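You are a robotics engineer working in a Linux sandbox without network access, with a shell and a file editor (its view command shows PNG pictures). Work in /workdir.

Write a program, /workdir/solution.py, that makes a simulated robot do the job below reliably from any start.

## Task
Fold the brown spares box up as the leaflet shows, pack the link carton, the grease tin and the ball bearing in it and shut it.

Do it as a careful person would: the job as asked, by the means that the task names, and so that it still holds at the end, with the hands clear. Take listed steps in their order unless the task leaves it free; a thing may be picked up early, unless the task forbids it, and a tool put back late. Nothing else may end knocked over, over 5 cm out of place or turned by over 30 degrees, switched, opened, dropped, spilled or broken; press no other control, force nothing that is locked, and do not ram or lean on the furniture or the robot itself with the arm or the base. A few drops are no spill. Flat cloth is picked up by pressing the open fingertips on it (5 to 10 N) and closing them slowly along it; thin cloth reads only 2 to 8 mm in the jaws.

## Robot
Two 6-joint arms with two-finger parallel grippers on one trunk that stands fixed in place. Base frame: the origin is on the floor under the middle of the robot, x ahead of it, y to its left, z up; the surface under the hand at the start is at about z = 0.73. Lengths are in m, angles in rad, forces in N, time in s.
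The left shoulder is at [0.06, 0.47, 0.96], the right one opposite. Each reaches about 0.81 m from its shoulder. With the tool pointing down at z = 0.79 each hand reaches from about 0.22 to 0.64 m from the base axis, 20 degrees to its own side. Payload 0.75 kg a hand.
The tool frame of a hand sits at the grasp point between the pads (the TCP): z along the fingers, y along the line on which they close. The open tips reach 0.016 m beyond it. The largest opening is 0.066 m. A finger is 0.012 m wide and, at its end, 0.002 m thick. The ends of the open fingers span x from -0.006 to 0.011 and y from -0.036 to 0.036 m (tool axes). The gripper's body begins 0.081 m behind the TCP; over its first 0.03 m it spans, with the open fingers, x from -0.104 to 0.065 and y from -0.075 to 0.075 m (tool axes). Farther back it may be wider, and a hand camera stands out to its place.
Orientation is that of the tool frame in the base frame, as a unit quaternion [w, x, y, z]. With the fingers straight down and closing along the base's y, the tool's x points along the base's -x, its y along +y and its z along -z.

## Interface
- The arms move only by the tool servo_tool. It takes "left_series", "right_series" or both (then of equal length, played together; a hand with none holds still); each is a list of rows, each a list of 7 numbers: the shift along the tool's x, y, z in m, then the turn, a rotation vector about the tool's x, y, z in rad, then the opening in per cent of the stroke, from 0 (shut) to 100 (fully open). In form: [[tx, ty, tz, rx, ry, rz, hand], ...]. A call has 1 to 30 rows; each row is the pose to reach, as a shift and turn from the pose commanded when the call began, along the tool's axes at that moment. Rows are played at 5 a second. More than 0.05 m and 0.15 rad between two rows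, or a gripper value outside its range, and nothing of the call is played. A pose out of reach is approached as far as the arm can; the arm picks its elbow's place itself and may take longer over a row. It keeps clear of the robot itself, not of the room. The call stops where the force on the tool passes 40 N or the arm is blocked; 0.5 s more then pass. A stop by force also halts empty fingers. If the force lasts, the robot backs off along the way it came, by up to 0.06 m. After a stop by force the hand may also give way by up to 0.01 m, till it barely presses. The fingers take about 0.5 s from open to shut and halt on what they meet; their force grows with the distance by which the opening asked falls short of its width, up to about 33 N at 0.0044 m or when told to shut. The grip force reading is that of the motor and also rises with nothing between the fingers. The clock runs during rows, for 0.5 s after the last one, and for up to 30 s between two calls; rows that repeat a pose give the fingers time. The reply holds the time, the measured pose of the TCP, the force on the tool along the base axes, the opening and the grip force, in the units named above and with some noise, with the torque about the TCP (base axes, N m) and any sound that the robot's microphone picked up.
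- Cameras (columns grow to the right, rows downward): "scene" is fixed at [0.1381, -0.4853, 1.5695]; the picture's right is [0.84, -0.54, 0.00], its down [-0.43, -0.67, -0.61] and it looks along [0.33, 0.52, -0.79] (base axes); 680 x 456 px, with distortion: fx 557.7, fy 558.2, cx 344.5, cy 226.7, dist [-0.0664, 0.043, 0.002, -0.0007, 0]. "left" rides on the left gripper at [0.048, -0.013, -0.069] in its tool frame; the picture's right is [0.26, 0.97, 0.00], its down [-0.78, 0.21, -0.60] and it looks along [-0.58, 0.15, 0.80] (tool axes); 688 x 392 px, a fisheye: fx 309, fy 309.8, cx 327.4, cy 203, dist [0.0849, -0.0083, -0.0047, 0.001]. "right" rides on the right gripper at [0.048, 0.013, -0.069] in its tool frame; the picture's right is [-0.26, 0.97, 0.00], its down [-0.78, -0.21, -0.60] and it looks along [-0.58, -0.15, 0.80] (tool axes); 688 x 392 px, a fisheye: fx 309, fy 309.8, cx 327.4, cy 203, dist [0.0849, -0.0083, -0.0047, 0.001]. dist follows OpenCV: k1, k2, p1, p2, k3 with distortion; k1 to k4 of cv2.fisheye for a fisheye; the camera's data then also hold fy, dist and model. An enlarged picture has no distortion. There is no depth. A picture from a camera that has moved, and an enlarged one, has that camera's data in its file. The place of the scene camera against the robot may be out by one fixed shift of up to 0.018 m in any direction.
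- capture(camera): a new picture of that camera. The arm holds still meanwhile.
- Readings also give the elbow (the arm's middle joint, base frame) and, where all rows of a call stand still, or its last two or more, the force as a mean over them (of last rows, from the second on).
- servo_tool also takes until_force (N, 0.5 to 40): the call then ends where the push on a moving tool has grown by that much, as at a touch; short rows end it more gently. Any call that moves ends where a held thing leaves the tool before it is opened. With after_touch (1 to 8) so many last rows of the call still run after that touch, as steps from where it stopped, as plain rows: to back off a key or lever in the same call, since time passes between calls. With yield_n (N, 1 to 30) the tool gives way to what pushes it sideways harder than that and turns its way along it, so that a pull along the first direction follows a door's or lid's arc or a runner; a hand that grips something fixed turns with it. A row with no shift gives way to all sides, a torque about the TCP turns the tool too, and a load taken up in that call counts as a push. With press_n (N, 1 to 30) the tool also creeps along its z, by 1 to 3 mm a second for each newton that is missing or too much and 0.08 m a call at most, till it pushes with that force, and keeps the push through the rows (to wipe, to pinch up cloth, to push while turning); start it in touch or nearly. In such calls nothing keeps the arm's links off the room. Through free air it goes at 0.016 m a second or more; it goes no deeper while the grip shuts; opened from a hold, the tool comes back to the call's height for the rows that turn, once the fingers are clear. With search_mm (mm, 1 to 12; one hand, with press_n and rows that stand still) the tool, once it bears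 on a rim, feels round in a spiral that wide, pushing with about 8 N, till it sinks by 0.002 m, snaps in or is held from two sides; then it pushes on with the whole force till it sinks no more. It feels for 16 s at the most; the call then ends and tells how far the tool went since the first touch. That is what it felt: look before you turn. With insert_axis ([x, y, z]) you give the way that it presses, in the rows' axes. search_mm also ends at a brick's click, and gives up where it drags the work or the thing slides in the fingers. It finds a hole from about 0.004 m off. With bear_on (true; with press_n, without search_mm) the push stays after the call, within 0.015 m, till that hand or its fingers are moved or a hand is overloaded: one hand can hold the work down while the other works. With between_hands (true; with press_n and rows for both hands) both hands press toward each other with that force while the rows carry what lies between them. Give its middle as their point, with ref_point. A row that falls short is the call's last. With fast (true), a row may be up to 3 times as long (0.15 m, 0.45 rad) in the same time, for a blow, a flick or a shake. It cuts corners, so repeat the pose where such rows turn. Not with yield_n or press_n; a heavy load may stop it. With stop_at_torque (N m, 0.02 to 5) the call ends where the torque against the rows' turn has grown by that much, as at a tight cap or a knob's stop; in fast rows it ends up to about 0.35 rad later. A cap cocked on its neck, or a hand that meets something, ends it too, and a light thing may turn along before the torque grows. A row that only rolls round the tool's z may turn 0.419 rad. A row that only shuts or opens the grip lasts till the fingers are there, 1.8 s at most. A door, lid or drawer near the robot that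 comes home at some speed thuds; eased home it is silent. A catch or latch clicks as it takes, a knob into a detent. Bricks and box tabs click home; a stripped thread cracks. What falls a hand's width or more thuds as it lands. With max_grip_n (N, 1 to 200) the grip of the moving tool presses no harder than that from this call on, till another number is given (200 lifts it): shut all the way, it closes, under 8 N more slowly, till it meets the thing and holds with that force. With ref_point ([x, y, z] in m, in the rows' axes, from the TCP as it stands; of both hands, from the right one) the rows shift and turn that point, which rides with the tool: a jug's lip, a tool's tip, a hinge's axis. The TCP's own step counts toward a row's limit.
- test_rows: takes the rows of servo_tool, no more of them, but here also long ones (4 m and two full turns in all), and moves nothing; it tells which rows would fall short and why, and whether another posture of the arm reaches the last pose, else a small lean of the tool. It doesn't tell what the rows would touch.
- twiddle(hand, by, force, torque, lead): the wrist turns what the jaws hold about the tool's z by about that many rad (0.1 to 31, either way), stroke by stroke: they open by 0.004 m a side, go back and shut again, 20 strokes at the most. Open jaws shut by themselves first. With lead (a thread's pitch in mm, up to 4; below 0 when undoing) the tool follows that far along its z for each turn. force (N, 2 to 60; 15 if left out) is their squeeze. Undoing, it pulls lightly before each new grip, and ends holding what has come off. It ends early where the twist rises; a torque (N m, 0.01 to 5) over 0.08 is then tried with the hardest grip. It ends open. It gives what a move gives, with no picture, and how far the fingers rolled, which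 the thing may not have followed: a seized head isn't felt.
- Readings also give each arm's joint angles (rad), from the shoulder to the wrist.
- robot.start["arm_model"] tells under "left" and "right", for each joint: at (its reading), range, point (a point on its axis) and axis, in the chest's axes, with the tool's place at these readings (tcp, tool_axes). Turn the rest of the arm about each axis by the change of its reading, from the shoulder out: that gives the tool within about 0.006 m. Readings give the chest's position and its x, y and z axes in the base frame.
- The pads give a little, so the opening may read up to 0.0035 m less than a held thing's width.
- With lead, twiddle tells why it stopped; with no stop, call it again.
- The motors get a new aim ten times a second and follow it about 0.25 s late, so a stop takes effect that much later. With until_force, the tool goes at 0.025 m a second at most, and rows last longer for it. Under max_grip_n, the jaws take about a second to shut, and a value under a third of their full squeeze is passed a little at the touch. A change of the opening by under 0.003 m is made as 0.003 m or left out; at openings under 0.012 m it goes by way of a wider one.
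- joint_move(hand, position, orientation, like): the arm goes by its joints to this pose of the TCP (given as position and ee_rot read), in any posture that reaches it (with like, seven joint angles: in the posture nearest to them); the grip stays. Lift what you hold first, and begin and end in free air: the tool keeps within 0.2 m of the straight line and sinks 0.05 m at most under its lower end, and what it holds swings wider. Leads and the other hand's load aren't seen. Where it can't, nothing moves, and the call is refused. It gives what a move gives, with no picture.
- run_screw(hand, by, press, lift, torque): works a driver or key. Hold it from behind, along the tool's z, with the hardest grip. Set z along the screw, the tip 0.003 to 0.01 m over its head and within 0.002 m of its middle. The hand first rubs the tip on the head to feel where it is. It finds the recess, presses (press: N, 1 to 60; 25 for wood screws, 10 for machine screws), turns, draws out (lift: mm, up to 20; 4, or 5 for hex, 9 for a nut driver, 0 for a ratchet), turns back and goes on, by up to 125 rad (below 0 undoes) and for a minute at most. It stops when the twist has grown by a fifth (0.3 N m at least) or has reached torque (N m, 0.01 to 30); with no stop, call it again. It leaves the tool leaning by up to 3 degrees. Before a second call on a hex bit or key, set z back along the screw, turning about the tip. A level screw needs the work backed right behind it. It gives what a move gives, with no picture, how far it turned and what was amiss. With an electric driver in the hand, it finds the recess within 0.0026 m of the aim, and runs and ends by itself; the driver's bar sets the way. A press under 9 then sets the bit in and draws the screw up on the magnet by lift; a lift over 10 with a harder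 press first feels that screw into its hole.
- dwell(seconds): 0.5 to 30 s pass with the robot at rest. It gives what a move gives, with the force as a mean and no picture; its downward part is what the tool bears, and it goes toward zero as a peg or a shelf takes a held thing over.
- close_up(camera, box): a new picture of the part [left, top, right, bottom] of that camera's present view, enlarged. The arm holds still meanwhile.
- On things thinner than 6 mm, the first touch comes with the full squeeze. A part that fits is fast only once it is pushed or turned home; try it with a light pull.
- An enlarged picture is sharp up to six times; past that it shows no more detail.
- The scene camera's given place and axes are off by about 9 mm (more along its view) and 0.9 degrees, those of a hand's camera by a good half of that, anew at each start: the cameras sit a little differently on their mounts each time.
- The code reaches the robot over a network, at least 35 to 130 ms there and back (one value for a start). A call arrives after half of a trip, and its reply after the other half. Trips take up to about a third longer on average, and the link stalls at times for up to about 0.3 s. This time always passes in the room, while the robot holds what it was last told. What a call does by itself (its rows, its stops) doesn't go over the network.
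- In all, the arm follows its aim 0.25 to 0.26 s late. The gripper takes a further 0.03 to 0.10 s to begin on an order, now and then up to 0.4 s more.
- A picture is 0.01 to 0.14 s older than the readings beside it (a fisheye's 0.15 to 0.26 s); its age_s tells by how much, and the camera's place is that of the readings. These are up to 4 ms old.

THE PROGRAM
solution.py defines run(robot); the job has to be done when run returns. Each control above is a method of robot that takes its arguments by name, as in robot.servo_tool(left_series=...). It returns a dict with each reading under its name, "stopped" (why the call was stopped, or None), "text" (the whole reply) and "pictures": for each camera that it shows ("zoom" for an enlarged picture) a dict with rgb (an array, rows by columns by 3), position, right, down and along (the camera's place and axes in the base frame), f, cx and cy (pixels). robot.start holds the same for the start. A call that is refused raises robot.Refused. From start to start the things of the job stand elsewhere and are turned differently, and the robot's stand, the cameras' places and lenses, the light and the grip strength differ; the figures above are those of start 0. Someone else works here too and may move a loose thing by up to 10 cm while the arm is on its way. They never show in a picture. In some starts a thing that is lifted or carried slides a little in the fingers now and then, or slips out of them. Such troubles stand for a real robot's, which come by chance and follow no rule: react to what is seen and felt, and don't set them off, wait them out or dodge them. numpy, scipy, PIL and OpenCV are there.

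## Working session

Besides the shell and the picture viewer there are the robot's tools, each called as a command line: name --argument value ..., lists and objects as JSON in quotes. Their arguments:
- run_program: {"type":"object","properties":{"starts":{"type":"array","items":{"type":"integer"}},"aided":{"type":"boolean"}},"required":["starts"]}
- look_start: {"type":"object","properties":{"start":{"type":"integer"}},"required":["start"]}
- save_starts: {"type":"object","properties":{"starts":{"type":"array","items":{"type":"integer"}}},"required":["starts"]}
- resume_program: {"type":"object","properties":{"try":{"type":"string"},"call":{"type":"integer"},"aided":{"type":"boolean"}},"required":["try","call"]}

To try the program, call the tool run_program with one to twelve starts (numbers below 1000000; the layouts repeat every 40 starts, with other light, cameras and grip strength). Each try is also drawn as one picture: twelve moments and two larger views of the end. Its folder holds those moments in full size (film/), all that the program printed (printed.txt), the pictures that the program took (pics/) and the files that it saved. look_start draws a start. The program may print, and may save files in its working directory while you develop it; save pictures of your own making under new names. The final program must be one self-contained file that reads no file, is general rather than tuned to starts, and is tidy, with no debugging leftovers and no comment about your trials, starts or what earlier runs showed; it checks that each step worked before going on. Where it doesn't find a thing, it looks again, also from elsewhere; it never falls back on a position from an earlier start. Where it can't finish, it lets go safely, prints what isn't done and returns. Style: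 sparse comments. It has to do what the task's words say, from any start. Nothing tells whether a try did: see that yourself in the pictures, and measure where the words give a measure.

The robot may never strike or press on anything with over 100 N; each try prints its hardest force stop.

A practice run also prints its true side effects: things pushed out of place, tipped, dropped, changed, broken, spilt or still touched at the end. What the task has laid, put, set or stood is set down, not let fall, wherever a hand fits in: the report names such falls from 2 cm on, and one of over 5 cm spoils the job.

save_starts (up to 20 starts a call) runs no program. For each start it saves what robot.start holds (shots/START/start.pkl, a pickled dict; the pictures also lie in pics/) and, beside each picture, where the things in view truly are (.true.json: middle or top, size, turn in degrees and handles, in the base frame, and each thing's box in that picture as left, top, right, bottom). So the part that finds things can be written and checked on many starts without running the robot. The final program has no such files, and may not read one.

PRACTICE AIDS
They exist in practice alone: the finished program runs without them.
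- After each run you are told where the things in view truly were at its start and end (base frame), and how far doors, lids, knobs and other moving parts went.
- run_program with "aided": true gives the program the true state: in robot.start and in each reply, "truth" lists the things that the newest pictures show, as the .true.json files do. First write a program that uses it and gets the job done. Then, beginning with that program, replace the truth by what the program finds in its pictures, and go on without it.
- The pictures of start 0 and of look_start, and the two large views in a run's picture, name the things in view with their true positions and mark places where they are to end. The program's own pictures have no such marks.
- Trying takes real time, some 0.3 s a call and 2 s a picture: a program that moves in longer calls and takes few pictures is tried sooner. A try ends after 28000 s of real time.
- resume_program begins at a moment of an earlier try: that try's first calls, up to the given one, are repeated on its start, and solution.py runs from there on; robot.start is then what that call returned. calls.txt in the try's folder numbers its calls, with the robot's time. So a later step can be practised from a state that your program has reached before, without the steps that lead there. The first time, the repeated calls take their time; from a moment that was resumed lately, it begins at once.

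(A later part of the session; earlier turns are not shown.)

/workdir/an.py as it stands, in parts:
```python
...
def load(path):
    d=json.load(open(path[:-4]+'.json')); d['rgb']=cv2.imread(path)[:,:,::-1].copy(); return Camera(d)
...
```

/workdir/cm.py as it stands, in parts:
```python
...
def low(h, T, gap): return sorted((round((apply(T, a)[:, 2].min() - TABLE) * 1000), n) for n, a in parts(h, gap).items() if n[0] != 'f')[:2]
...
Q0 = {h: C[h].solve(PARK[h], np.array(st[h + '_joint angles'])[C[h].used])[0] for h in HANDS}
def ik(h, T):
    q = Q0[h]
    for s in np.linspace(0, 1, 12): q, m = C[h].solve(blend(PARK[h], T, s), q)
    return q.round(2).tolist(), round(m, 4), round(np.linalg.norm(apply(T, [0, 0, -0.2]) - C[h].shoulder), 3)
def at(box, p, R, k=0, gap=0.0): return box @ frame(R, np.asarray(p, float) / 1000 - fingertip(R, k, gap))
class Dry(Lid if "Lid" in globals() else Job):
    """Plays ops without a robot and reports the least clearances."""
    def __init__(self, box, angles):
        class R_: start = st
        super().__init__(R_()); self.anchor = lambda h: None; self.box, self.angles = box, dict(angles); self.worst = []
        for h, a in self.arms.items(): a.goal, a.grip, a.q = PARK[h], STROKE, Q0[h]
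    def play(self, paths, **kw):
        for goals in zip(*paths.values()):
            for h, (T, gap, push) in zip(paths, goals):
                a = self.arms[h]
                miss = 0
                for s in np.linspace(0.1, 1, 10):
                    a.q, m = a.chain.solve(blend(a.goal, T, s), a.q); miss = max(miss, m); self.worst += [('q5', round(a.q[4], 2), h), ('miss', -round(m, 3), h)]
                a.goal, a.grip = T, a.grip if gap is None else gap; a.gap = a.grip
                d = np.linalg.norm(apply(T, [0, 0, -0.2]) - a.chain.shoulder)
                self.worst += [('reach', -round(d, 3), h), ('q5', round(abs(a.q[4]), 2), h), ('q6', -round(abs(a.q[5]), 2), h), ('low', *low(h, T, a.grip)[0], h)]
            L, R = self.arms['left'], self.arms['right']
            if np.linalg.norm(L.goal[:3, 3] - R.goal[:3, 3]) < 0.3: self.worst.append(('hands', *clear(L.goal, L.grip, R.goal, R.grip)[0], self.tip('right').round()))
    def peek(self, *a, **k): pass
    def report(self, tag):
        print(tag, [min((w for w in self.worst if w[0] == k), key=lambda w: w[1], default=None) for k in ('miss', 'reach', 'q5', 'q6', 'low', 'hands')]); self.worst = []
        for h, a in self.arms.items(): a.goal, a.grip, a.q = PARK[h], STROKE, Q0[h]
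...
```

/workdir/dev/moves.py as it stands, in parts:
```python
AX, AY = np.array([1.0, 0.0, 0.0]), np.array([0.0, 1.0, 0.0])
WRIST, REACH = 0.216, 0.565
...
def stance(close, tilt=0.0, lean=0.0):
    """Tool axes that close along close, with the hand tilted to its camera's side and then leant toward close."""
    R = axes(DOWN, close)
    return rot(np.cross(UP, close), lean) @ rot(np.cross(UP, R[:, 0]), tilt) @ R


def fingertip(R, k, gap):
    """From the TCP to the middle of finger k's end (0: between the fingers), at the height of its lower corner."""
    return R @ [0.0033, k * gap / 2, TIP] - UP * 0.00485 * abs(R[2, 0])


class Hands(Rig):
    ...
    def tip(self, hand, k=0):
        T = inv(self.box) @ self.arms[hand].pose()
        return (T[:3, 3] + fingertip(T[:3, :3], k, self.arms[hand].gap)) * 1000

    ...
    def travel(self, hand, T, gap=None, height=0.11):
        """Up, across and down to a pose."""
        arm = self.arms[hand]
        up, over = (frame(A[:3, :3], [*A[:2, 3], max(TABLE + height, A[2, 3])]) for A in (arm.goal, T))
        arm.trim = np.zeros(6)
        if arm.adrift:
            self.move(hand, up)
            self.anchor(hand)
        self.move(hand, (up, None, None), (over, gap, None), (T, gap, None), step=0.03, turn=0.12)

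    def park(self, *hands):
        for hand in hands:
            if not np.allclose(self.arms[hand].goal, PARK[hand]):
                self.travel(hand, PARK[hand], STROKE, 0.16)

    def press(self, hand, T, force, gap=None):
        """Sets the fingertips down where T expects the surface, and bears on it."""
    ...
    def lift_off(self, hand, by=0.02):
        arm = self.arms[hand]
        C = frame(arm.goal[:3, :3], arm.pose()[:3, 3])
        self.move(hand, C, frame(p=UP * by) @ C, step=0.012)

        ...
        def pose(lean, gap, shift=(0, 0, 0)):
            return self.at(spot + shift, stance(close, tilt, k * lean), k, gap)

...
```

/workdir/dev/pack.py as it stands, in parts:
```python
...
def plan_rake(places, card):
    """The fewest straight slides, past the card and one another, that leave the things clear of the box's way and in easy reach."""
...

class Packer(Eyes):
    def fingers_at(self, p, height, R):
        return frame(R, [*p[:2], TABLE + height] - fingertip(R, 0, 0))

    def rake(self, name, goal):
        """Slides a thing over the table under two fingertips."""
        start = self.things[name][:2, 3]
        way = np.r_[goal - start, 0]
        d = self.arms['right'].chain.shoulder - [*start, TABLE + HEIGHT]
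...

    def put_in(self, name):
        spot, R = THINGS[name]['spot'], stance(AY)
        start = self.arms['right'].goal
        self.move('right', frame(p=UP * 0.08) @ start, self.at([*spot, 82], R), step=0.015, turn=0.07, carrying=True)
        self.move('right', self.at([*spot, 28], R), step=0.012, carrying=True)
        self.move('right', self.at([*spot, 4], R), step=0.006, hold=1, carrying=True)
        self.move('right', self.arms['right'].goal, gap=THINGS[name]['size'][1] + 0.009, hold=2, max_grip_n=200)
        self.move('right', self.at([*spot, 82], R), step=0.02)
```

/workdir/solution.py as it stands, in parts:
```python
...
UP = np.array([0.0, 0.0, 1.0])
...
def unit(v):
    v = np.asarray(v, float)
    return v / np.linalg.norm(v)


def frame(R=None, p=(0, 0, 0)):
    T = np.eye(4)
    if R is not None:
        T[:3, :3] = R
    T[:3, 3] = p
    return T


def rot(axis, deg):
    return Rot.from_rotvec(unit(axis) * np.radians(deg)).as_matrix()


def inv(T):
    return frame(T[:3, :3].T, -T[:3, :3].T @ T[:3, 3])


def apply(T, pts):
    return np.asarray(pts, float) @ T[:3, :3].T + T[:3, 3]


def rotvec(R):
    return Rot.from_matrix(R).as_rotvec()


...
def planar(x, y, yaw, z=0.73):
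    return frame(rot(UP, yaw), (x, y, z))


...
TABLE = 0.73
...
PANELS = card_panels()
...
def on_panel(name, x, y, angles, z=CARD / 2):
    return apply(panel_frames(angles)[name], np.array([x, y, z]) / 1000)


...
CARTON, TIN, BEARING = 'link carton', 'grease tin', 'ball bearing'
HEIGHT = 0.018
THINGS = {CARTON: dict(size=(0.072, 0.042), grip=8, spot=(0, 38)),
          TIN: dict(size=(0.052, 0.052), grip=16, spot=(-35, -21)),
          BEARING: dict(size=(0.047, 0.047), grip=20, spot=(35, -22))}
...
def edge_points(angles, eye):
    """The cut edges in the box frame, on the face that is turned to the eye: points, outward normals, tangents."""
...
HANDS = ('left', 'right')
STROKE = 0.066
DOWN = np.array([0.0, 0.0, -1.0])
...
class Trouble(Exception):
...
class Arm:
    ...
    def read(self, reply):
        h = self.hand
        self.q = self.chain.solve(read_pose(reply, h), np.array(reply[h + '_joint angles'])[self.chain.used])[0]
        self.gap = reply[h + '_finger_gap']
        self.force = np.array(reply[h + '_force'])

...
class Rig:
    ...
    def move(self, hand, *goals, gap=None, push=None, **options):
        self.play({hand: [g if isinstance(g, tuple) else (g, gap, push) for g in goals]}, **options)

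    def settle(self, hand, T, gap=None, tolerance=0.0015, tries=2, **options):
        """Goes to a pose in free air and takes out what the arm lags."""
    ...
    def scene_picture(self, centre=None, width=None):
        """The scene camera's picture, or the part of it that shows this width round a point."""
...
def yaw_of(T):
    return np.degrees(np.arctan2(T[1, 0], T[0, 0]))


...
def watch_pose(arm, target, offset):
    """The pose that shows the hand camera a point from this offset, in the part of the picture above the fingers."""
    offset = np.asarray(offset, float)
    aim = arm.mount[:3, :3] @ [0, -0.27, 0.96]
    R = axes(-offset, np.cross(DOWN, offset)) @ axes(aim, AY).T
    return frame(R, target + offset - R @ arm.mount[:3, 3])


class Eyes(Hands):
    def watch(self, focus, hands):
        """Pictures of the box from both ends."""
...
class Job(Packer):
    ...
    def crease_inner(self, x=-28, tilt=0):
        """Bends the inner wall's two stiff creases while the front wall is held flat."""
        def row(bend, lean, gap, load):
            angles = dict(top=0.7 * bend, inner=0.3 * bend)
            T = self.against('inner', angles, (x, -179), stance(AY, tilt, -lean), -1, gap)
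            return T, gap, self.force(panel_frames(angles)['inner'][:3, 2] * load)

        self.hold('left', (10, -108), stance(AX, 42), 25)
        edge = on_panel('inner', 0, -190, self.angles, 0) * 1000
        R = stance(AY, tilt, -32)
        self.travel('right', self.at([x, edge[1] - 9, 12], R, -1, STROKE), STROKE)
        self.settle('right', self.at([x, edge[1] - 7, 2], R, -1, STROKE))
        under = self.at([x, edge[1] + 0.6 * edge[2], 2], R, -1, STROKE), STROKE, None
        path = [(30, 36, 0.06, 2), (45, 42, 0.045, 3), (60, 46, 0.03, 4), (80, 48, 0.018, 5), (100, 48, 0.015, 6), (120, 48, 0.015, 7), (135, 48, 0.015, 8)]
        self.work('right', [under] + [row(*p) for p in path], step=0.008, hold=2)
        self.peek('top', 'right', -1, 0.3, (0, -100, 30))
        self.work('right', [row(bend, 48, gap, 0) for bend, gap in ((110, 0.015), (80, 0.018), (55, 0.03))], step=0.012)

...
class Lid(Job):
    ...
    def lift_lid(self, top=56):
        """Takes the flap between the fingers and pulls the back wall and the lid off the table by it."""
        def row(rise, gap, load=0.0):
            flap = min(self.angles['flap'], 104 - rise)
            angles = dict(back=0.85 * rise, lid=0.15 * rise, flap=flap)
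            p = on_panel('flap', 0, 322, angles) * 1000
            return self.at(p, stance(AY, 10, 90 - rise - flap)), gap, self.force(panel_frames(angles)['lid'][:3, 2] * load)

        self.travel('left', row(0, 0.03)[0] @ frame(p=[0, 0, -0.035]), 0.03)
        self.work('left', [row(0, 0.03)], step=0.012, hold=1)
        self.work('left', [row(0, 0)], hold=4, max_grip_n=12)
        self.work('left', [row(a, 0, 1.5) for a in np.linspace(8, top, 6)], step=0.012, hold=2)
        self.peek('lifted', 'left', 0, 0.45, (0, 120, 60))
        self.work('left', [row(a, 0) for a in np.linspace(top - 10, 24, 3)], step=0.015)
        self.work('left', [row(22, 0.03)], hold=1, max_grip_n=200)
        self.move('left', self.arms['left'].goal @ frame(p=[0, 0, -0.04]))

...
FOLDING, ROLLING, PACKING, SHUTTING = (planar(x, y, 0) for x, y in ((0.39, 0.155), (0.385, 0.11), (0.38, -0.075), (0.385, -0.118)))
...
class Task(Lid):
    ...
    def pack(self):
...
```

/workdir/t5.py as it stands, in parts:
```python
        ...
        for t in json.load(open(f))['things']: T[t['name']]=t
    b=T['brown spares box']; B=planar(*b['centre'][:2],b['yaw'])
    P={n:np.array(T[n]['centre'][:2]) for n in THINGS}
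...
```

```bash
cd /workdir && python3 - <<'E'
p='/workdir/dev/pack.py'; s=open(p).read()
a=s.index('class Packer(')
s=s[:a]+'''OVERVIEWS = [((0.47, -0.2), (-0.06, -0.18, 0.29)), ((0.46, -0.24), (-0.18, -0.04, 0.28)), ((0.45, -0.08), (-0.12, -0.14, 0.26))]


class Packer(Eyes):
    def fingers_at(self, p, height, R):
        return frame(R, [*p[:2], TABLE + height] - fingertip(R, 0, 0))

    def overview(self, i):
        target, offset = OVERVIEWS[i]
        self.travel('right', watch_pose(self.arms['right'], np.r_[target, TABLE + HEIGHT], offset), STROKE)
        return self.hand_picture('right')

    def hover(self, name, stance_for):
        """Brings the open fingers over a thing, and follows it if it is no longer where it was seen."""
        for _ in range(4):
            T = self.things[name]
            self.travel('right', self.fingers_at(T[:3, 3], HEIGHT + 0.035, stance_for(T)), STROKE, 0.085)
            self.refind(name)
            if np.linalg.norm(self.things[name][:2, 3] - T[:2, 3]) < 0.01:
                return self.things[name][:2, 3], stance_for(self.things[name])
        raise Trouble(f'the {name} does not lie still')

    def rake(self, name, goal):
        """Slides a thing over the table under two fingertips."""
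        def tilted(T):
            d = self.arms['right'].chain.shoulder - T[:3, 3] - UP * HEIGHT
            stances = [stance([d[1], -d[0], 0], tilt) for tilt in range(0, 44, 2)]
            return next((R for R in stances if np.linalg.norm(d + R[:, 2] * WRIST) < REACH - 0.015), stances[-1])

        planned = self.things[name][:2, 3]
        start, R = self.hover(name, tilted)
        if np.linalg.norm(start - planned) > 0.012:
            return
        way = np.r_[goal - start, 0]
        C = self.press('right', self.fingers_at(start, HEIGHT, R), 5, 0.028)
        self.move('right', frame(p=way) @ C, push=DOWN * 6 + 2.5 * unit(way), step=0.012, hold=1)
        self.lift_off('right')

    def stow(self):
        """Slides the three things out of the box's way and into easy reach."""
        for _ in range(9):
            self.find_things()
            card = apply(self.box, edge_points(self.angles, UP)[0])[:, :2]
            plan = plan_rake({n: T[:2, 3] for n, T in self.things.items()}, card)
            if not plan:
                break
            self.note(f'rake {plan[0][0]} {self.things[plan[0][0]][:2, 3].round(3)} {plan[0][1].round(2)}')
            self.rake(*plan[0])
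        self.park('right')

    def grasp(self, name):
        arm = self.arms['right']
        p, R = self.hover(name, lambda T: stance(T[:3, 1] * np.sign(T[1, 1]) if name == CARTON else AY))
        self.settle('right', self.fingers_at(p, HEIGHT + 0.008, R))
        self.move('right', self.fingers_at(p, 0.002, R), step=0.008, hold=1)
        self.move('right', arm.goal, gap=0, hold=6, max_grip_n=THINGS[name]['grip'])
        return abs(arm.gap - THINGS[name]['size'][1]) < 0.005

'''+s[s.index('    def put_in('):]
open(p,'w').write(s)
p='/workdir/dev/moves.py'; s=open(p).read()
s=s.replace('''        arm = self.arms[hand]
        self.travel(hand, frame(p=UP * 0.025) @ T, gap)
        self.settle(hand, frame(p=UP * 0.007) @ T)
''','''        arm = self.arms[hand]
        self.travel(hand, frame(p=UP * 0.025) @ T, gap)
        self.settle(hand, frame(p=UP * 0.007) @ T)
''')
s=s.replace('''        up, over = (frame(A[:3, :3], [*A[:2, 3], max(TABLE + height, A[2, 3])]) for A in (arm.goal, T))
''','''        if np.linalg.norm(arm.goal[:2, 3] - T[:2, 3]) < 0.012:
            height = 0
        up, over = (frame(A[:3, :3], [*A[:2, 3], max(TABLE + height, A[2, 3])]) for A in (arm.goal, T))
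''')
open(p,'w').write(s)
E
cat > dev/lab.py <<'E'
import pickle, time, os, traceback
np.set_printoptions(suppress=True, linewidth=200)
NAMES = {'left side': 'side-', 'right side': 'side+', 'left front ear': 'fear-', 'right front ear': 'fear+', 'left back ear': 'bear-', 'right back ear': 'bear+',
         'front wall': 'front', 'wall top': 'top', 'inner wall': 'inner', 'back wall': 'back', 'lid': 'lid', 'lid flap': 'flap', 'left lid wing': 'wing-', 'right lid wing': 'wing+'}
PIVOTS = {'inner': (0, -143.3), 'top': (0, -136.6), 'front': (0, -86.6), 'back': (0, 86.6), 'lid': (0, 136.7), 'side+': (81.5, 0), 'side-': (-81.5, 0), 'fear+': (107.3, -83.2),
          'fear-': (-107.3, -83.2), 'bear+': (107.3, 83.2), 'bear-': (-107.3, 83.2), 'wing+': (76.8, 218.3), 'wing-': (-76.8, 218.3)}
LOG = open('log.txt', 'a', buffering=1)
def log(*a): print(*a, file=LOG)

class Spy:
    """Development wrapper: counts calls and keeps the truth."""
    def __init__(self, robot):
        self._r, self.start, self.n, self.truth, self.fresh, self.file, self.t = robot, robot.start, 0, {}, {}, None, 0
        self.Refused = robot.Refused
        self._note(robot.start)
    def _note(self, r):
        for t in r.get('truth') or []: self.truth[t['name']] = self.fresh[t['name']] = t
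        m = re.findall(r'(\d+_\w+)\.png', r['text'])
        if m: self.file = m[-1]
        self.t = r.get('time', self.t)
    def __getattr__(self, name):
        def call(**kw):
            r = getattr(self._r, name)(**kw); self.n += 1; self._note(r)
            for line in r['text'].split('\n'):
                if line and not re.match(r'(time|left_|right_|chest|.*joints allow|.*times; it has|.*picture|.*\.png)', line): log('  TEXT', self.n, line[:260])
            return r
        return call

class Lab(Task):
    trace = ''; aided = True; peeks = True; shown = {}
    def note(self, text): log(f'[{self.robot.n} {self.robot.t:.0f}s] {text}')
    def checkpoint(self, name):
        d = {k: v for k, v in self.__dict__.items() if k not in ('robot', 'reply', 'arms', 'scene')}
        d['_arms'] = {h: {k: (v.__dict__ if k in ('chain', 'lens') else v) for k, v in a.__dict__.items()} for h, a in self.arms.items()}
        d['_scene'], d['_n'], d['_truth'] = self.scene.__dict__, self.robot.n, self.robot.truth
        pickle.dump(d, open(f'ck_{name}.pkl', 'wb')); self.note(f'=== checkpoint {name}')
    @classmethod
    def restore(cls, robot, path):
        d = pickle.load(open(path, 'rb')); g = cls.__new__(cls)
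        def mk(c, dd):
            o = c.__new__(c); o.__dict__.update(dd); return o
        g.__dict__.update({k: v for k, v in d.items() if k[0] != '_'})
        g.robot, g.reply, g.scene = Spy(robot), robot.start, mk(Camera, d['_scene'])
        g.robot.n = d['_n']; g.robot.truth = {**d['_truth'], **g.robot.truth}
        g.arms = {h: mk(Arm, {k: mk(Chain, v) if k == 'chain' else mk(Camera, v) if k == 'lens' else v for k, v in a.items()}) for h, a in d['_arms'].items()}
        return g
    def read_truth(self):
        """True pose (refined from the pivots) and angles, from the freshest pictures."""
        fresh = {NAMES[n[17:]]: t for n, t in self.robot.fresh.items() if n[17:] in NAMES}
        self.true_angles = A = {**getattr(self, 'true_angles', {}), **{n: t['now'] for n, t in fresh.items()}}
        b = self.robot.truth['brown spares box']; B = planar(*b['centre'][:2], b['yaw'])
        use = [n for n in fresh if n in PIVOTS]
        if len(use) > 4 and not b['tilt']:
            P = np.array([on_panel(n, *PIVOTS[n], A)[:2] for n in use]); Q = np.array([fresh[n]['pivot'][:2] for n in use])
            p, q = P - P.mean(0), Q - Q.mean(0); yaw = np.degrees(np.arctan2((p[:, 0] * q[:, 1] - p[:, 1] * q[:, 0]).sum(), (p * q).sum()))
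            B = planar(*(Q.mean(0) - rot(UP, yaw)[:2, :2] @ P.mean(0)), yaw)
        return getattr(self, 'gauge', np.eye(4)) @ B, A, [n for n in NAMES.values() if n not in fresh], b
    def report(self, tag, B, A, missing, b):
        d = inv(self.box) @ B
        changed = {n: v for n, v in A.items() if abs(v - self.shown.get(n, 0)) > 1.5}; self.shown = {**self.shown, **changed}
        self.note(f"  {tag} | " + ' '.join(f'{n}={v:.0f}' for n, v in sorted(changed.items())) + ' ' + '?' * len(missing) + f" | off {d[0, 3] * 1000:.0f} {d[1, 3] * 1000:.0f} {yaw_of(d):.1f}"
                  + (f" z{b['centre'][2] * 1000 - 731:.0f} tilt{b['tilt']}" if b['tilt'] or b['centre'][2] > 0.7325 else ''))
    def keep(self, kind, **kw):
        with open('views.pkl', 'ab') as f: pickle.dump(dict(kind=kind, n=self.robot.n, **kw), f)
    def hand_picture(self, hand):
        cam = super().hand_picture(hand); cam.meta = (self.robot.file, cam.T, self.arms[hand].mount, self.arms[hand].gap); return cam
    def begin(self):
        super().begin(); self.robot.fresh = {}
        self.scene_picture(apply(self.box, [0, 0.07, 0]), 0.5)
        self.gauge = self.box @ inv(self.read_truth()[0]); self.note(f'views {self.views} gauge {(apply(self.gauge, self.box[:3, 3]) - self.box[:3, 3]).round(4) * 1000} {yaw_of(self.gauge):.2f}')
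    def look(self, focus=0, hands=HANDS):
        self.robot.fresh = {}
        cams = self.watch(focus, hands)
        sc = self.scene_picture(apply(self.box, [0, focus / 1000, 0.02]), 0.5); file = self.robot.file
        for _ in range(2):
            missing = self.read_truth()[2]
            if missing: self.scene_picture(apply(self.box, on_panel(missing[0], *np.mean(PANELS[missing[0]][3], 0), self.true_angles)), 0.12)
        t = self.read_truth(); self.report(f'look {cams[hands[0]].meta[0][:-5]} ({t[0][0, 3]:.3f} {t[0][1, 3]:.3f} {yaw_of(t[0]):.0f})', *t)
        self.keep('box', cams={**{h: c.meta for h, c in cams.items()}, 'scene': (file, sc.T)}, before=(self.box, dict(self.angles)), box=t[0], angles=dict(t[1]), missing=t[2], focus=focus,
                  hands={h: (a.pose(), a.gap) for h, a in self.arms.items()})
        self.box, self.angles = t[0], {**self.angles, **t[1]}
        if self.holder: self.holder = (*self.holder[:2], inv(self.arms[self.holder[0]].pose()) @ self.box)
    def peek(self, tag='', h=None, k=0, size=0.4, at=(0, 0, 30)):
        if not self.peeks: return
        self.robot.fresh = {}; self.scene_picture(apply(self.box, np.array(at) / 1000), size)
        self.report(f'peek {self.robot.file[:-5]} {tag} ' + ('' if h is None else f"tip {self.tip(h, k).round(1)} F {self.arms[h].force} gap {self.arms[h].gap * 1000:.0f}"), *self.read_truth())
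    def true_thing(self, n):
        if n not in self.robot.fresh: self.scene_picture(np.array(self.robot.truth[n]['centre']) if n in self.robot.truth else np.array([0.47, -0.2, 0.74]), 0.3)
        t = self.robot.truth[n]; return self.gauge @ planar(*t['centre'][:2], t['yaw'])
    def find_things(self, names=THINGS):
        self.robot.fresh = {}; cam = self.overview(0)
        self.things = {n: self.true_thing(n) for n in names}
        self.keep('things', cam=cam.meta, things=dict(self.things), box=self.box, angles=dict(self.angles))
    def refind(self, name):
        self.robot.fresh = {}; cam = self.hand_picture('right'); old = self.things[name]
        self.things[name] = self.true_thing(name)
        if np.linalg.norm(old[:2, 3] - self.things[name][:2, 3]) > 0.004: self.note(f'MOVED {name} {old[:2, 3].round(3)} {self.things[name][:2, 3].round(3)}')
        self.keep('thing', cam=cam.meta, name=name, things=dict(self.things), box=self.box, angles=dict(self.angles))
    def play(self, paths, **kw):
        try: super().play(paths, **kw)
        finally:
            for h in paths:
                if h[0] in self.trace:
                    a = self.arms[h]; e = np.degrees(rotvec(a.goal[:3, :3].T @ a.pose()[:3, :3]))
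                    f = lambda v: ','.join(f'{x:.1f}' for x in v)
                    log(f"     {self.robot.n}{h[0]} {f(self.tip(h, -1))} / {f(self.tip(h, 1))} g{a.gap * 1000:.1f}/{self.reply[h + '_grip_force']:.0f} F{','.join(f'{x:.0f}' for x in a.force)} d{','.join(f'{x:.0f}' for x in (a.pose() - a.goal)[:3, 3] * 1000)} r{f(e)}")
    def steps(self, first='begin', last='shut'):
        S = self.STEPS
        for step in S[S.index(first):S.index(last) + 1]:
            try:
                if step != 'begin': self.checkpoint(step)
                getattr(self, step)()
            except (Trouble, self.robot.Refused) as e:
                self.note(f'FAILED {step}: {e}'); print('FAILED', step, e); return
            except Exception:
                traceback.print_exc(); return
        self.checkpoint('end'); print('done', self.robot.n, round(self.robot.t))
E
cat > dev/x.py <<'E'
def run(robot):
    Lab(Spy(robot)).steps()
E
cat > mk.sh <<'E'
#!/bin/sh
cd /workdir; (for f in core model vision kin rig calib moves eyes pack job lid main "$@"; do cat dev/$f.py; echo; echo; done) > solution.py; python3 -m py_compile solution.py && echo built
E
./mk.sh && sed -i 's/^class Dry(Lid if "Lid" in globals() else Job)/class Dry(Task)/' cm.py && cat > t3.py <<'E'
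from cm import *
d=Dry(FOLDING,{})
for B,foci in ((planar(.47,.2,10),(0,)),(planar(.37,.0,-17),(0,)),(FOLDING,(0,)),(ROLLING,(0,)),(PACKING,(60,120)),(SHUTTING,(0,160))):
  for f in foci:
    target=apply(B,[0,f/1000,0.02])
    for h in HANDS:
        T=watch_pose(d.arms[h],target,[-0.085,0.22 if h=='left' else -0.22,0.25]); print(h[0],f,T[:3,3],T[:3,2],*ik(h,T),low(h,T,STROKE))
for t,o in OVERVIEWS:
    T=watch_pose(d.arms['right'],np.r_[t,0.748],o); print(T[:3,3],T[:3,2],*ik('right',T))
print(C['left'].range, Q0)
E
python3 t3.py
```

```text
built
l 0 [0.42 0.35 0.95] [ 0.06 -0.39 -0.92] [0.11, 0.04, 1.95, 0.45, 1.09, -1.34] 0.0 0.389 [(254, 'cam'), (281, 'bar')]
r 0 [0.42 0.05 0.95] [ 0.06  0.39 -0.92] [0.9, 0.8, 0.74, 0.21, 1.25, -0.38] 0.0 0.583 [(254, 'cam'), (281, 'bar')]
l 0 [0.32 0.15 0.95] [ 0.06 -0.39 -0.92] [0.77, 0.02, 1.97, 0.33, 0.85, -0.66] 0.0 0.383 [(254, 'cam'), (281, 'bar')]
r 0 [ 0.32 -0.15  0.95] [ 0.06  0.39 -0.92] [0.77, 0.02, 1.97, 0.33, 0.85, -0.66] 0.0 0.383 [(254, 'cam'), (281, 'bar')]
l 0 [0.34 0.31 0.95] [ 0.06 -0.39 -0.92] [0.3, -0.18, 2.19, 0.44, 0.99, -1.17] 0.0 0.328 [(254, 'cam'), (281, 'bar')]
r 0 [0.34 0.   0.95] [ 0.06  0.39 -0.92] [0.98, 0.43, 1.37, 0.21, 0.97, -0.36] 0.0 0.504 [(254, 'cam'), (281, 'bar')]
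l 0 [0.33 0.26 0.95] [ 0.06 -0.39 -0.92] [0.45, -0.14, 2.15, 0.42, 0.93, -1.02] 0.0 0.338 [(254, 'cam'), (281, 'bar')]
r 0 [ 0.33 -0.04  0.95] [ 0.06  0.39 -0.92] [0.93, 0.3, 1.58, 0.24, 0.91, -0.44] 0.0 0.467 [(254, 'cam'), (281, 'bar')]
l 60 [0.33 0.14 0.95] [ 0.06 -0.39 -0.92] [0.78, 0.07, 1.9, 0.32, 0.86, -0.64] 0.0 0.399 [(254, 'cam'), (281, 'bar')]
r 60 [ 0.33 -0.17  0.95] [ 0.06  0.39 -0.92] [0.72, 0.01, 1.98, 0.34, 0.86, -0.72] 0.0 0.381 [(254, 'cam'), (281, 'bar')]
l 120 [0.33 0.2  0.95] [ 0.06 -0.39 -0.92] [0.65, -0.05, 2.05, 0.37, 0.87, -0.81] 0.0 0.364 [(254, 'cam'), (281, 'bar')]
r 120 [ 0.33 -0.11  0.95] [ 0.06  0.39 -0.92] [0.84, 0.14, 1.81, 0.29, 0.86, -0.57] 0.0 0.418 [(254, 'cam'), (281, 'bar')]
l 0 [0.33 0.04 0.95] [ 0.06 -0.39 -0.92] [0.94, 0.32, 1.54, 0.23, 0.92, -0.42] 0.0 0.473 [(254, 'cam'), (281, 'bar')]
r 0 [ 0.33 -0.27  0.95] [ 0.06  0.39 -0.92] [0.43, -0.15, 2.16, 0.42, 0.94, -1.04] 0.0 0.335 [(254, 'cam'), (281, 'bar')]
l 160 [0.33 0.2  0.95] [ 0.06 -0.39 -0.92] [0.64, -0.03, 2.03, 0.37, 0.88, -0.81] 0.0 0.369 [(254, 'cam'), (281, 'bar')]
r 160 [ 0.33 -0.11  0.95] [ 0.06  0.39 -0.92] [0.82, 0.14, 1.81, 0.3, 0.87, -0.59] 0.0 0.419 [(254, 'cam'), (281, 'bar')]
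[ 0.43 -0.32  0.98] [-0.01  0.24 -0.97] [0.26, 0.14, 1.69, 0.24, 1.28, -1.1] 0.0 0.445
[ 0.34 -0.27  0.97] [ 0.2   0.13 -0.97] [0.62, -0.15, 2.06, -0.01, 0.98, 0.36] 0.0 0.361
[ 0.38 -0.17  0.95] [ 0.1   0.25 -0.96] [0.69, 0.15, 1.78, 0.15, 0.98, -0.28] 0.0 0.426
[[-3.05  3.05]
 [-1.82  1.22]
 [ 0.03  3.11]
 [-3.05  3.05]
 [-1.83  2.2 ]
 [-3.05  3.05]] {'left': array([-0.23, -0.46,  2.21, -0.  ,  1.38, -0.23]), 'right': array([-0.23, -0.46,  2.21, -0.  ,  1.38, -0.23])}
```

```bash
cd /workdir && ./mk.sh lab x
```

```text
built
```

run_program --starts '[12,2,25,33]' --aided true

```text
start 12: the program ran to its end; ended at 136 s after 91 calls; force stops 0; side effects: none; picture: runs/065_start12/film.png
truly, at the start (base frame, m): brown spares box middle [0.421, 0.032, 0.731], turned -1.0 degrees; link carton middle [0.562, -0.223, 0.739], turned -148.0 degrees; brown spares box inside top [0.421, 0.034, 0.733], turned -1.0 degrees; grease tin middle [0.316, -0.218, 0.739], turned 109.0 degrees; ball bearing middle [0.461, -0.201, 0.739], turned -28.0 degrees; brown spares box left side middle [0.314, 0.034, 0.731], turned to 0.0 degrees (shut 90.0, open 0.0); brown spares box left back ear middle [0.316, 0.145, 0.731], turned to 0.0 degrees (shut 90.0, open 0.0); brown spares box back wall middle [0.423, 0.144, 0.731], turned to -0.0 degrees (shut 90.0, open 0.0); wheel fork middle [0.404, -0.439, 0.751], turned -88.0 degrees; brown spares box left front ear middle [0.312, -0.078, 0.731], turned to -0.0 degrees (shut 90.0, open 0.0); brown spares box left lid wing middle [0.329, 0.255, 0.731], turned to 0.0 degrees (shut 90.0, open 0.0); brown spares box inner wall middle [0.417, -0.136, 0.731], turned to 0.0 degrees (shut 90.0, open 0.0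); brown spares box front wall middle [0.418, -0.08, 0.731], turned to -0.0 degrees (shut 90.0, open 0.0); brown spares box lid middle [0.425, 0.25, 0.731], turned to 0.0 degrees (shut 90.0, open 0.0); wheel fork middle [0.274, -0.437, 0.751], turned -92.0 degrees; wheel fork middle [0.404, -0.509, 0.751], turned -93.0 degrees
truly, at the end (base frame, m): brown spares box middle [0.384, 0.14, 0.732], turned -4.0 degrees; link carton middle [0.511, -0.259, 0.739], turned -148.0 degrees; brown spares box inside top [0.384, 0.142, 0.733], turned -4.0 degrees; grease tin middle [0.293, -0.259, 0.739], turned 108.0 degrees; ball bearing middle [0.403, -0.258, 0.739], turned -29.0 degrees; wheel fork middle [0.274, -0.511, 0.751], turned -87.0 degrees; wheel fork middle [0.274, -0.437, 0.751], turned -92.0 degrees; wheel fork middle [0.404, -0.509, 0.751], turned -93.0 degrees; polish bottle middle [0.4, 0.668, 0.77], turned -90.0 degrees; brown spares box lid flap middle [0.407, 0.46, 0.731], turned to 0.0 degrees (shut 90.0, open 0.0); brown spares box left lid wing middle [0.304, 0.368, 0.732], turned to 0.0 degrees (shut 90.0, open 0.0); wheel fork middle [0.404, -0.439, 0.751], turned -88.0 degrees; felt wheel middle [0.322, 0.704, 0.739], turned 90.0 degrees; brown spares box lid middle [0.4, 0.358, 0.732], turned to -0.0 degrees (shut 90.0, open 0.0); compound bar middle [0.405, 0.739, 0.766], turned -98.0 degrees; felt wheel middle [0.322, 0.787, 0.739], turned 90.0 degrees
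truly, parts that move: brown spares box left side turns from 90 (shut) to 0 (open) degrees: 0 at the start, 0 to 0 on the way, 0 at the end; brown spares box left back ear turns from 90 (shut) to 0 (open) degrees: 0 at the start, 0 to 0 on the way, 0 at the end; brown spares box back wall turns from 90 (shut) to 0 (open) degrees: -0 at the start, -0 to -0 on the way, 0 at the end; brown spares box left front ear turns from 90 (shut) to 0 (open) degrees: -0 at the start, -0 to -0 on the way, 0 at the end; brown spares box left lid wing turns from 90 (shut) to 0 (open) degrees: 0 at the start, 0 to 0 on the way, 0 at the end; brown spares box inner wall turns from 90 (shut) to 0 (open) degrees: 0 at the start, 0 to 0 on the way, -0 at the end; brown spares box front wall turns from 90 (shut) to 0 (open) degrees: -0 at the start, -0 to 0.1 on the way, 0.1 at the end; brown spares box lid turns from 90 (shut) to 0 (open) degrees: 0 at the start, 0 to 0 on the way, -0 at the end
Traceback (most recent call last):
  File "solution.py", line 1502, in steps
    getattr(self, step)()
    ~~~~~~~~~~~~~~~~~~~^^
  File "solution.py", line 1277, in raise_panels
    self.place(FOLDING)
    ~~~~~~~~~~^^^^^^^^^
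  File "solution.py", line 1267, in place
    self.insist('slide the box to its place', there, lambda _: self.drag('left', goal, spot), focus, 4)
    ~~~~~~~~~~~^^^^^^^^^^^^^^^^^^^^^^^^^^^^^^^^^^^^^^^^^^^^^^^^^^^^^^^^^^^^^^^^^^^^^^^^^^^^^^^^^^^^^^^^
  File "solution.py", line 1248, in insist
    self.survey(focus)
    ~~~~~~~~~~~^^^^^^^
  File "solution.py", line 1235, in survey
    self.look(focus)
    ~~~~~~~~~^^^^^^^
  File "solution.py", line 1468, in look
    t = self.read_truth(); self.report(f'look {cams[hands[0]].meta[0][:-5]} ({t[0][0, 3]:.3f} {t[0][1, 3]:.3f} {yaw_of(t[0]):.0f})', *t)
                                               ~~~~~~~~~~~~~~~~~~~~~~^^^^^
TypeError: 'NoneType' object is not subscriptable

start 2: the program ran to its end; ended at 222 s after 177 calls; force stops 0; side effects: spare bearing on the floor; spare bearing was dropped, not set down; ball bearing was let fall 65 cm into its place; picture: runs/065_start2/film.png
truly, at the start (base frame, m): brown spares box middle [0.466, 0.181, 0.731], turned 1.0 degrees; link carton middle [0.613, -0.127, 0.739], turned -173.0 degrees; brown spares box inside top [0.466, 0.183, 0.733], turned 1.0 degrees; grease tin middle [0.521, -0.08, 0.739], turned -31.0 degrees; ball bearing middle [0.438, -0.13, 0.739], turned 100.0 degrees; brown spares box back wall middle [0.465, 0.293, 0.731], turned to -0.0 degrees (shut 90.0, open 0.0); brown spares box left back ear middle [0.358, 0.291, 0.731], turned to 0.0 degrees (shut 90.0, open 0.0); brown spares box left side middle [0.359, 0.18, 0.731], turned to -0.0 degrees (shut 90.0, open 0.0); brown spares box right back ear middle [0.571, 0.294, 0.731], turned to 0.0 degrees (shut 90.0, open 0.0); brown spares box right side middle [0.573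, 0.182, 0.731], turned to -0.0 degrees (shut 90.0, open 0.0); brown spares box lid middle [0.463, 0.399, 0.731], turned to 0.0 degrees (shut 90.0, open 0.0); brown spares box front wall middle [0.468, 0.069, 0.731], turned to -0.0 degrees (shut 90.0, open 0.0); brown spares box left lid wing middle [0.367, 0.401, 0.731], turned to 0.0 degrees (shut 90.0, open 0.0); brown spares box left front ear middle [0.361, 0.067, 0.731], turned to -0.0 degrees (shut 90.0, open 0.0); brown spares box wall top middle [0.468, 0.041, 0.731], turned to -0.0 degrees (shut 90.0, open 0.0); brown spares box right lid wing middle [0.56, 0.404, 0.731], turned to 0.0 degrees (shut 90.0, open 0.0)
truly, at the end (base frame, m): brown spares box middle [0.395, 0.153, 0.731], turned -2.0 degrees; link carton middle [0.517, -0.26, 0.739], turned -173.0 degrees; brown spares box inside top [0.395, 0.155, 0.733], turned -2.0 degrees; grease tin middle [0.521, -0.08, 0.739], turned -31.0 degrees; wheel fork middle [0.374, -0.461, 0.751], turned -87.0 degrees; brown spares box lid flap middle [0.407, 0.473, 0.731], turned to 0.0 degrees (shut 90.0, open 0.0); brown spares box left lid wing middle [0.307, 0.378, 0.732], turned to 0.0 degrees (shut 90.0, open 0.0); wheel fork middle [0.374, -0.387, 0.751], turned -92.0 degrees; brown spares box lid middle [0.403, 0.371, 0.731], turned to -0.0 degrees (shut 90.0, open 0.0); wheel fork middle [0.504, -0.459, 0.751], turned -93.0 degrees; brown spares box left back ear middle [0.292, 0.269, 0.732], turned to 0.0 degrees (shut 90.0, open 0.0); polish bottle middle [0.5, 0.718, 0.77], turned -90.0 degrees; brown spares box right lid wing middle [0.5, 0.371, 0.732], turned to 0.0 degrees (shut 90.0, open 0.0); wheel fork middle [0.504, -0.389, 0.751], turned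 -88.0 degrees; brown spares box back wall middle [0.399, 0.265, 0.732], turned to 0.0 degrees (shut 90.0, open 0.0); brown spares box right back ear middle [0.505, 0.26, 0.732], turned to 0.0 degrees (shut 90.0, open 0.0)
truly, parts that move: brown spares box back wall turns from 90 (shut) to 0 (open) degrees: -0 at the start, -0 to -0 on the way, 0 at the end; brown spares box left back ear turns from 90 (shut) to 0 (open) degrees: 0 at the start, 0 to 0 on the way, 0 at the end; brown spares box left side turns from 90 (shut) to 0 (open) degrees: -0 at the start, -0 to -0 on the way, -0 at the end; brown spares box right back ear turns from 90 (shut) to 0 (open) degrees: 0 at the start, 0 to 0 on the way, 0 at the end; brown spares box right side turns from 90 (shut) to 0 (open) degrees: -0 at the start, -0 to -0 on the way, -0 at the end; brown spares box lid turns from 90 (shut) to 0 (open) degrees: 0 at the start, 0 to 0 on the way, -0 at the end; brown spares box front wall turns from 90 (shut) to 0 (open) degrees: -0 at the start, -0 to -0 on the way, -0 at the end; brown spares box left lid wing turns from 90 (shut) to 0 (open) degrees: 0 at the start, 0 to 0 on the way, 0 at the end
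Traceback (most recent call last):
  File "solution.py", line 1502, in steps
    getattr(self, step)()
    ~~~~~~~~~~~~~~~~~~~^^
  File "solution.py", line 1277, in raise_panels
    self.place(FOLDING)
    ~~~~~~~~~~^^^^^^^^^
  File "solution.py", line 1267, in place
    self.insist('slide the box to its place', there, lambda _: self.drag('left', goal, spot), focus, 4)
    ~~~~~~~~~~~^^^^^^^^^^^^^^^^^^^^^^^^^^^^^^^^^^^^^^^^^^^^^^^^^^^^^^^^^^^^^^^^^^^^^^^^^^^^^^^^^^^^^^^^
  File "solution.py", line 1248, in insist
    self.survey(focus)
    ~~~~~~~~~~~^^^^^^^
  File "solution.py", line 1235, in survey
    self.look(focus)
    ~~~~~~~~~^^^^^^^
  File "solution.py", line 1468, in look
    t = self.read_truth(); self.report(f'look {cams[hands[0]].meta[0][:-5]} ({t[0][0, 3]:.3f} {t[0][1, 3]:.3f} {yaw_of(t[0]):.0f})', *t)
                                               ~~~~~~~~~~~~~~~~~~~~~~^^^^^
TypeError: 'NoneType' object is not subscriptable

start 25: the program ran to its end; ended at 143 s after 94 calls; force stops 0; side effects: none; picture: runs/065_start25/film.png
truly, at the start (base frame, m): brown spares box middle [0.387, 0.058, 0.731], turned 17.0 degrees; link carton middle [0.507, -0.158, 0.739], turned 128.0 degrees; brown spares box inside top [0.387, 0.059, 0.733], turned 17.0 degrees; grease tin middle [0.309, -0.201, 0.739], turned -51.0 degrees; ball bearing middle [0.648, -0.13, 0.739], turned -22.0 degrees; brown spares box back wall middle [0.355, 0.165, 0.731], turned to -0.0 degrees (shut 90.0, open 0.0); brown spares box left side middle [0.285, 0.027, 0.731], turned to 0.0 degrees (shut 90.0, open 0.0); brown spares box left back ear middle [0.253, 0.134, 0.731], turned to 0.0 degrees (shut 90.0, open 0.0); brown spares box right side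 middle [0.489, 0.088, 0.731], turned to -0.0 degrees (shut 90.0, open 0.0); brown spares box right back ear middle [0.457, 0.195, 0.731], turned to 0.0 degrees (shut 90.0, open 0.0); brown spares box front wall middle [0.419, -0.049, 0.731], turned to -0.0 degrees (shut 90.0, open 0.0); brown spares box inner wall middle [0.436, -0.103, 0.731], turned to -0.0 degrees (shut 90.0, open 0.0); brown spares box left front ear middle [0.318, -0.081, 0.731], turned to -0.0 degrees (shut 90.0, open 0.0); brown spares box wall top middle [0.427, -0.076, 0.731], turned to -0.0 degrees (shut 90.0, open 0.0); brown spares box lid middle [0.324, 0.267, 0.731], turned to -0.0 degrees (shut 90.0, open 0.0); wheel fork middle [0.404, -0.389, 0.751], turned -88.0 degrees
truly, at the end (base frame, m): brown spares box middle [0.397, 0.134, 0.732], turned 16.0 degrees; link carton middle [0.407, -0.26, 0.739], turned 127.0 degrees; brown spares box inside top [0.397, 0.136, 0.733], turned 16.0 degrees; grease tin middle [0.302, -0.245, 0.739], turned -49.0 degrees; ball bearing middle [0.528, -0.244, 0.739], turned 0.0 degrees; wheel fork middle [0.274, -0.461, 0.751], turned -87.0 degrees; brown spares box lid flap middle [0.309, 0.442, 0.731], turned to 0.0 degrees (shut 90.0, open 0.0); wheel fork middle [0.274, -0.387, 0.751], turned -92.0 degrees; wheel fork middle [0.404, -0.459, 0.751], turned -93.0 degrees; wheel fork middle [0.404, -0.389, 0.751], turned -88.0 degrees; brown spares box lid middle [0.337, 0.344, 0.731], turned to -0.0 degrees (shut 90.0, open 0.0); brown spares box left lid wing middle [0.244, 0.321, 0.732], turned to 0.0 degrees (shut 90.0, open 0.0); brown spares box right lid wing middle [0.429, 0.374, 0.732], turned to 0.0 degrees (shut 90.0, open 0.0); brown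 spares box back wall middle [0.366, 0.242, 0.732], turned to 0.0 degrees (shut 90.0, open 0.0); brown spares box left back ear middle [0.264, 0.212, 0.732], turned to 0.0 degrees (shut 90.0, open 0.0); brown spares box right back ear middle [0.469, 0.271, 0.732], turned to 0.0 degrees (shut 90.0, open 0.0)
truly, parts that move: brown spares box back wall turns from 90 (shut) to 0 (open) degrees: -0 at the start, -0 to -0 on the way, 0 at the end; brown spares box left side turns from 90 (shut) to 0 (open) degrees: 0 at the start, 0 to 0 on the way, 0 at the end; brown spares box left back ear turns from 90 (shut) to 0 (open) degrees: 0 at the start, 0 to 0 on the way, 0 at the end; brown spares box right side turns from 90 (shut) to 0 (open) degrees: -0 at the start, -0 to -0 on the way, 0 at the end; brown spares box right back ear turns from 90 (shut) to 0 (open) degrees: 0 at the start, 0 to 0 on the way, 0 at the end; brown spares box front wall turns from 90 (shut) to 0 (open) degrees: -0 at the start, -0 to -0 on the way, 0 at the end; brown spares box inner wall turns from 90 (shut) to 0 (open) degrees: -0 at the start, -0 to -0 on the way, -0 at the end; brown spares box left front ear turns from 90 (shut) to 0 (open) degrees: -0 at the start, -0 to -0 on the way, 0 at the end
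Traceback (most recent call last):
  File "solution.py", line 1502, in steps
    getattr(self, step)()
    ~~~~~~~~~~~~~~~~~~~^^
  File "solution.py", line 1277, in raise_panels
    self.place(FOLDING)
    ~~~~~~~~~~^^^^^^^^^
  File "solution.py", line 1267, in place
    self.insist('slide the box to its place', there, lambda _: self.drag('left', goal, spot), focus, 4)
    ~~~~~~~~~~~^^^^^^^^^^^^^^^^^^^^^^^^^^^^^^^^^^^^^^^^^^^^^^^^^^^^^^^^^^^^^^^^^^^^^^^^^^^^^^^^^^^^^^^^
  File "solution.py", line 1248, in insist
    self.survey(focus)
    ~~~~~~~~~~~^^^^^^^
  File "solution.py", line 1235, in survey
    self.look(focus)
    ~~~~~~~~~^^^^^^^
  File "solution.py", line 1468, in look
    t = self.read_truth(); self.report(f'look {cams[hands[0]].meta[0][:-5]} ({t[0][0, 3]:.3f} {t[0][1, 3]:.3f} {yaw_of(t[0]):.0f})', *t)
                                               ~~~~~~~~~~~~~~~~~~~~~~^^^^^
TypeError: 'NoneType' object is not subscriptable

start 33: the program ran to its end; ended at 122 s after 79 calls; force stops 0; side effects: none; picture: runs/065_start33/film.png
truly, at the start (base frame, m): brown spares box middle [0.409, 0.002, 0.731], turned 20.0 degrees; link carton middle [0.621, -0.299, 0.739], turned -25.0 degrees; brown spares box inside top [0.409, 0.004, 0.733], turned 20.0 degrees; grease tin middle [0.455, -0.3, 0.739], turned 28.0 degrees; ball bearing middle [0.293, -0.247, 0.739], turned -70.0 degrees; brown spares box back wall middle [0.371, 0.107, 0.731], turned to -0.0 degrees (shut 90.0, open 0.0); brown spares box left back ear middle [0.271, 0.07, 0.731], turned to 0.0 degrees (shut 90.0, open 0.0); wheel fork middle [0.404, -0.539, 0.751], turned -88.0 degrees; brown spares box left side middle [0.309, -0.034, 0.731], turned to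 0.0 degrees (shut 90.0, open 0.0); brown spares box lid middle [0.334, 0.207, 0.731], turned to 0.0 degrees (shut 90.0, open 0.0); brown spares box right back ear middle [0.471, 0.144, 0.731], turned to 0.0 degrees (shut 90.0, open 0.0); brown spares box left lid wing middle [0.243, 0.177, 0.731], turned to 0.0 degrees (shut 90.0, open 0.0); brown spares box right side middle [0.51, 0.039, 0.731], turned to -0.0 degrees (shut 90.0, open 0.0); wheel fork middle [0.274, -0.537, 0.751], turned -92.0 degrees; wheel fork middle [0.404, -0.609, 0.751], turned -93.0 degrees; brown spares box front wall middle [0.448, -0.103, 0.731], turned to -0.0 degrees (shut 90.0, open 0.0)
truly, at the end (base frame, m): brown spares box middle [0.391, 0.141, 0.732], turned 15.0 degrees; link carton middle [0.517, -0.249, 0.739], turned -25.0 degrees; brown spares box inside top [0.391, 0.143, 0.733], turned 15.0 degrees; grease tin middle [0.407, -0.251, 0.739], turned 28.0 degrees; ball bearing middle [0.293, -0.247, 0.739], turned -70.0 degrees; wheel fork middle [0.274, -0.537, 0.751], turned -92.0 degrees; wheel fork middle [0.274, -0.611, 0.751], turned -87.0 degrees; polish bottle middle [0.4, 0.568, 0.77], turned -90.0 degrees; felt wheel middle [0.322, 0.604, 0.739], turned 90.0 degrees; brown spares box lid flap middle [0.307, 0.45, 0.731], turned to 0.0 degrees (shut 90.0, open 0.0); wheel fork middle [0.404, -0.539, 0.751], turned -88.0 degrees; compound bar middle [0.405, 0.639, 0.766], turned -98.0 degrees; wheel fork middle [0.404, -0.609, 0.751], turned -93.0 degrees; felt wheel middle [0.322, 0.687, 0.739], turned 90.0 degrees; brown spares box lid middle [0.334, 0.352, 0.732], turned to -0.0 degrees (shut 90.0, open 0.0); compound bar middle [0.405, 0.707, 0.766], turned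 -84.0 degrees
truly, parts that move: brown spares box back wall turns from 90 (shut) to 0 (open) degrees: -0 at the start, -0 to -0 on the way, 0 at the end; brown spares box left back ear turns from 90 (shut) to 0 (open) degrees: 0 at the start, 0 to 0 on the way, 0 at the end; brown spares box left side turns from 90 (shut) to 0 (open) degrees: 0 at the start, 0 to 0 on the way, 0 at the end; brown spares box lid turns from 90 (shut) to 0 (open) degrees: 0 at the start, 0 to 0 on the way, -0 at the end; brown spares box right back ear turns from 90 (shut) to 0 (open) degrees: 0 at the start, 0 to 0 on the way, 0 at the end; brown spares box left lid wing turns from 90 (shut) to 0 (open) degrees: 0 at the start, 0 to 0 on the way, 0 at the end; brown spares box right side turns from 90 (shut) to 0 (open) degrees: -0 at the start, -0 to -0 on the way, 0 at the end; brown spares box front wall turns from 90 (shut) to 0 (open) degrees: -0 at the start, -0 to 0.1 on the way, 0 at the end
Traceback (most recent call last):
  File "solution.py", line 1502, in steps
    getattr(self, step)()
    ~~~~~~~~~~~~~~~~~~~^^
  File "solution.py", line 1277, in raise_panels
    self.place(FOLDING)
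    ~~~~~~~~~~^^^^^^^^^
  File "solution.py", line 1267, in place
    self.insist('slide the box to its place', there, lambda _: self.drag('left', goal, spot), focus, 4)
    ~~~~~~~~~~~^^^^^^^^^^^^^^^^^^^^^^^^^^^^^^^^^^^^^^^^^^^^^^^^^^^^^^^^^^^^^^^^^^^^^^^^^^^^^^^^^^^^^^^^
  File "solution.py", line 1248, in insist
    self.survey(focus)
    ~~~~~~~~~~~^^^^^^^
  File "solution.py", line 1235, in survey
    self.look(focus)
    ~~~~~~~~~^^^^^^^
  File "solution.py", line 1468, in look
    t = self.read_truth(); self.report(f'look {cams[hands[0]].meta[0][:-5]} ({t[0][0, 3]:.3f} {t[0][1, 3]:.3f} {yaw_of(t[0]):.0f})', *t)
                                               ~~~~~~~~~~~~~~~~~~~~~~^^^^^
TypeError: 'NoneType' object is not subscriptable
```

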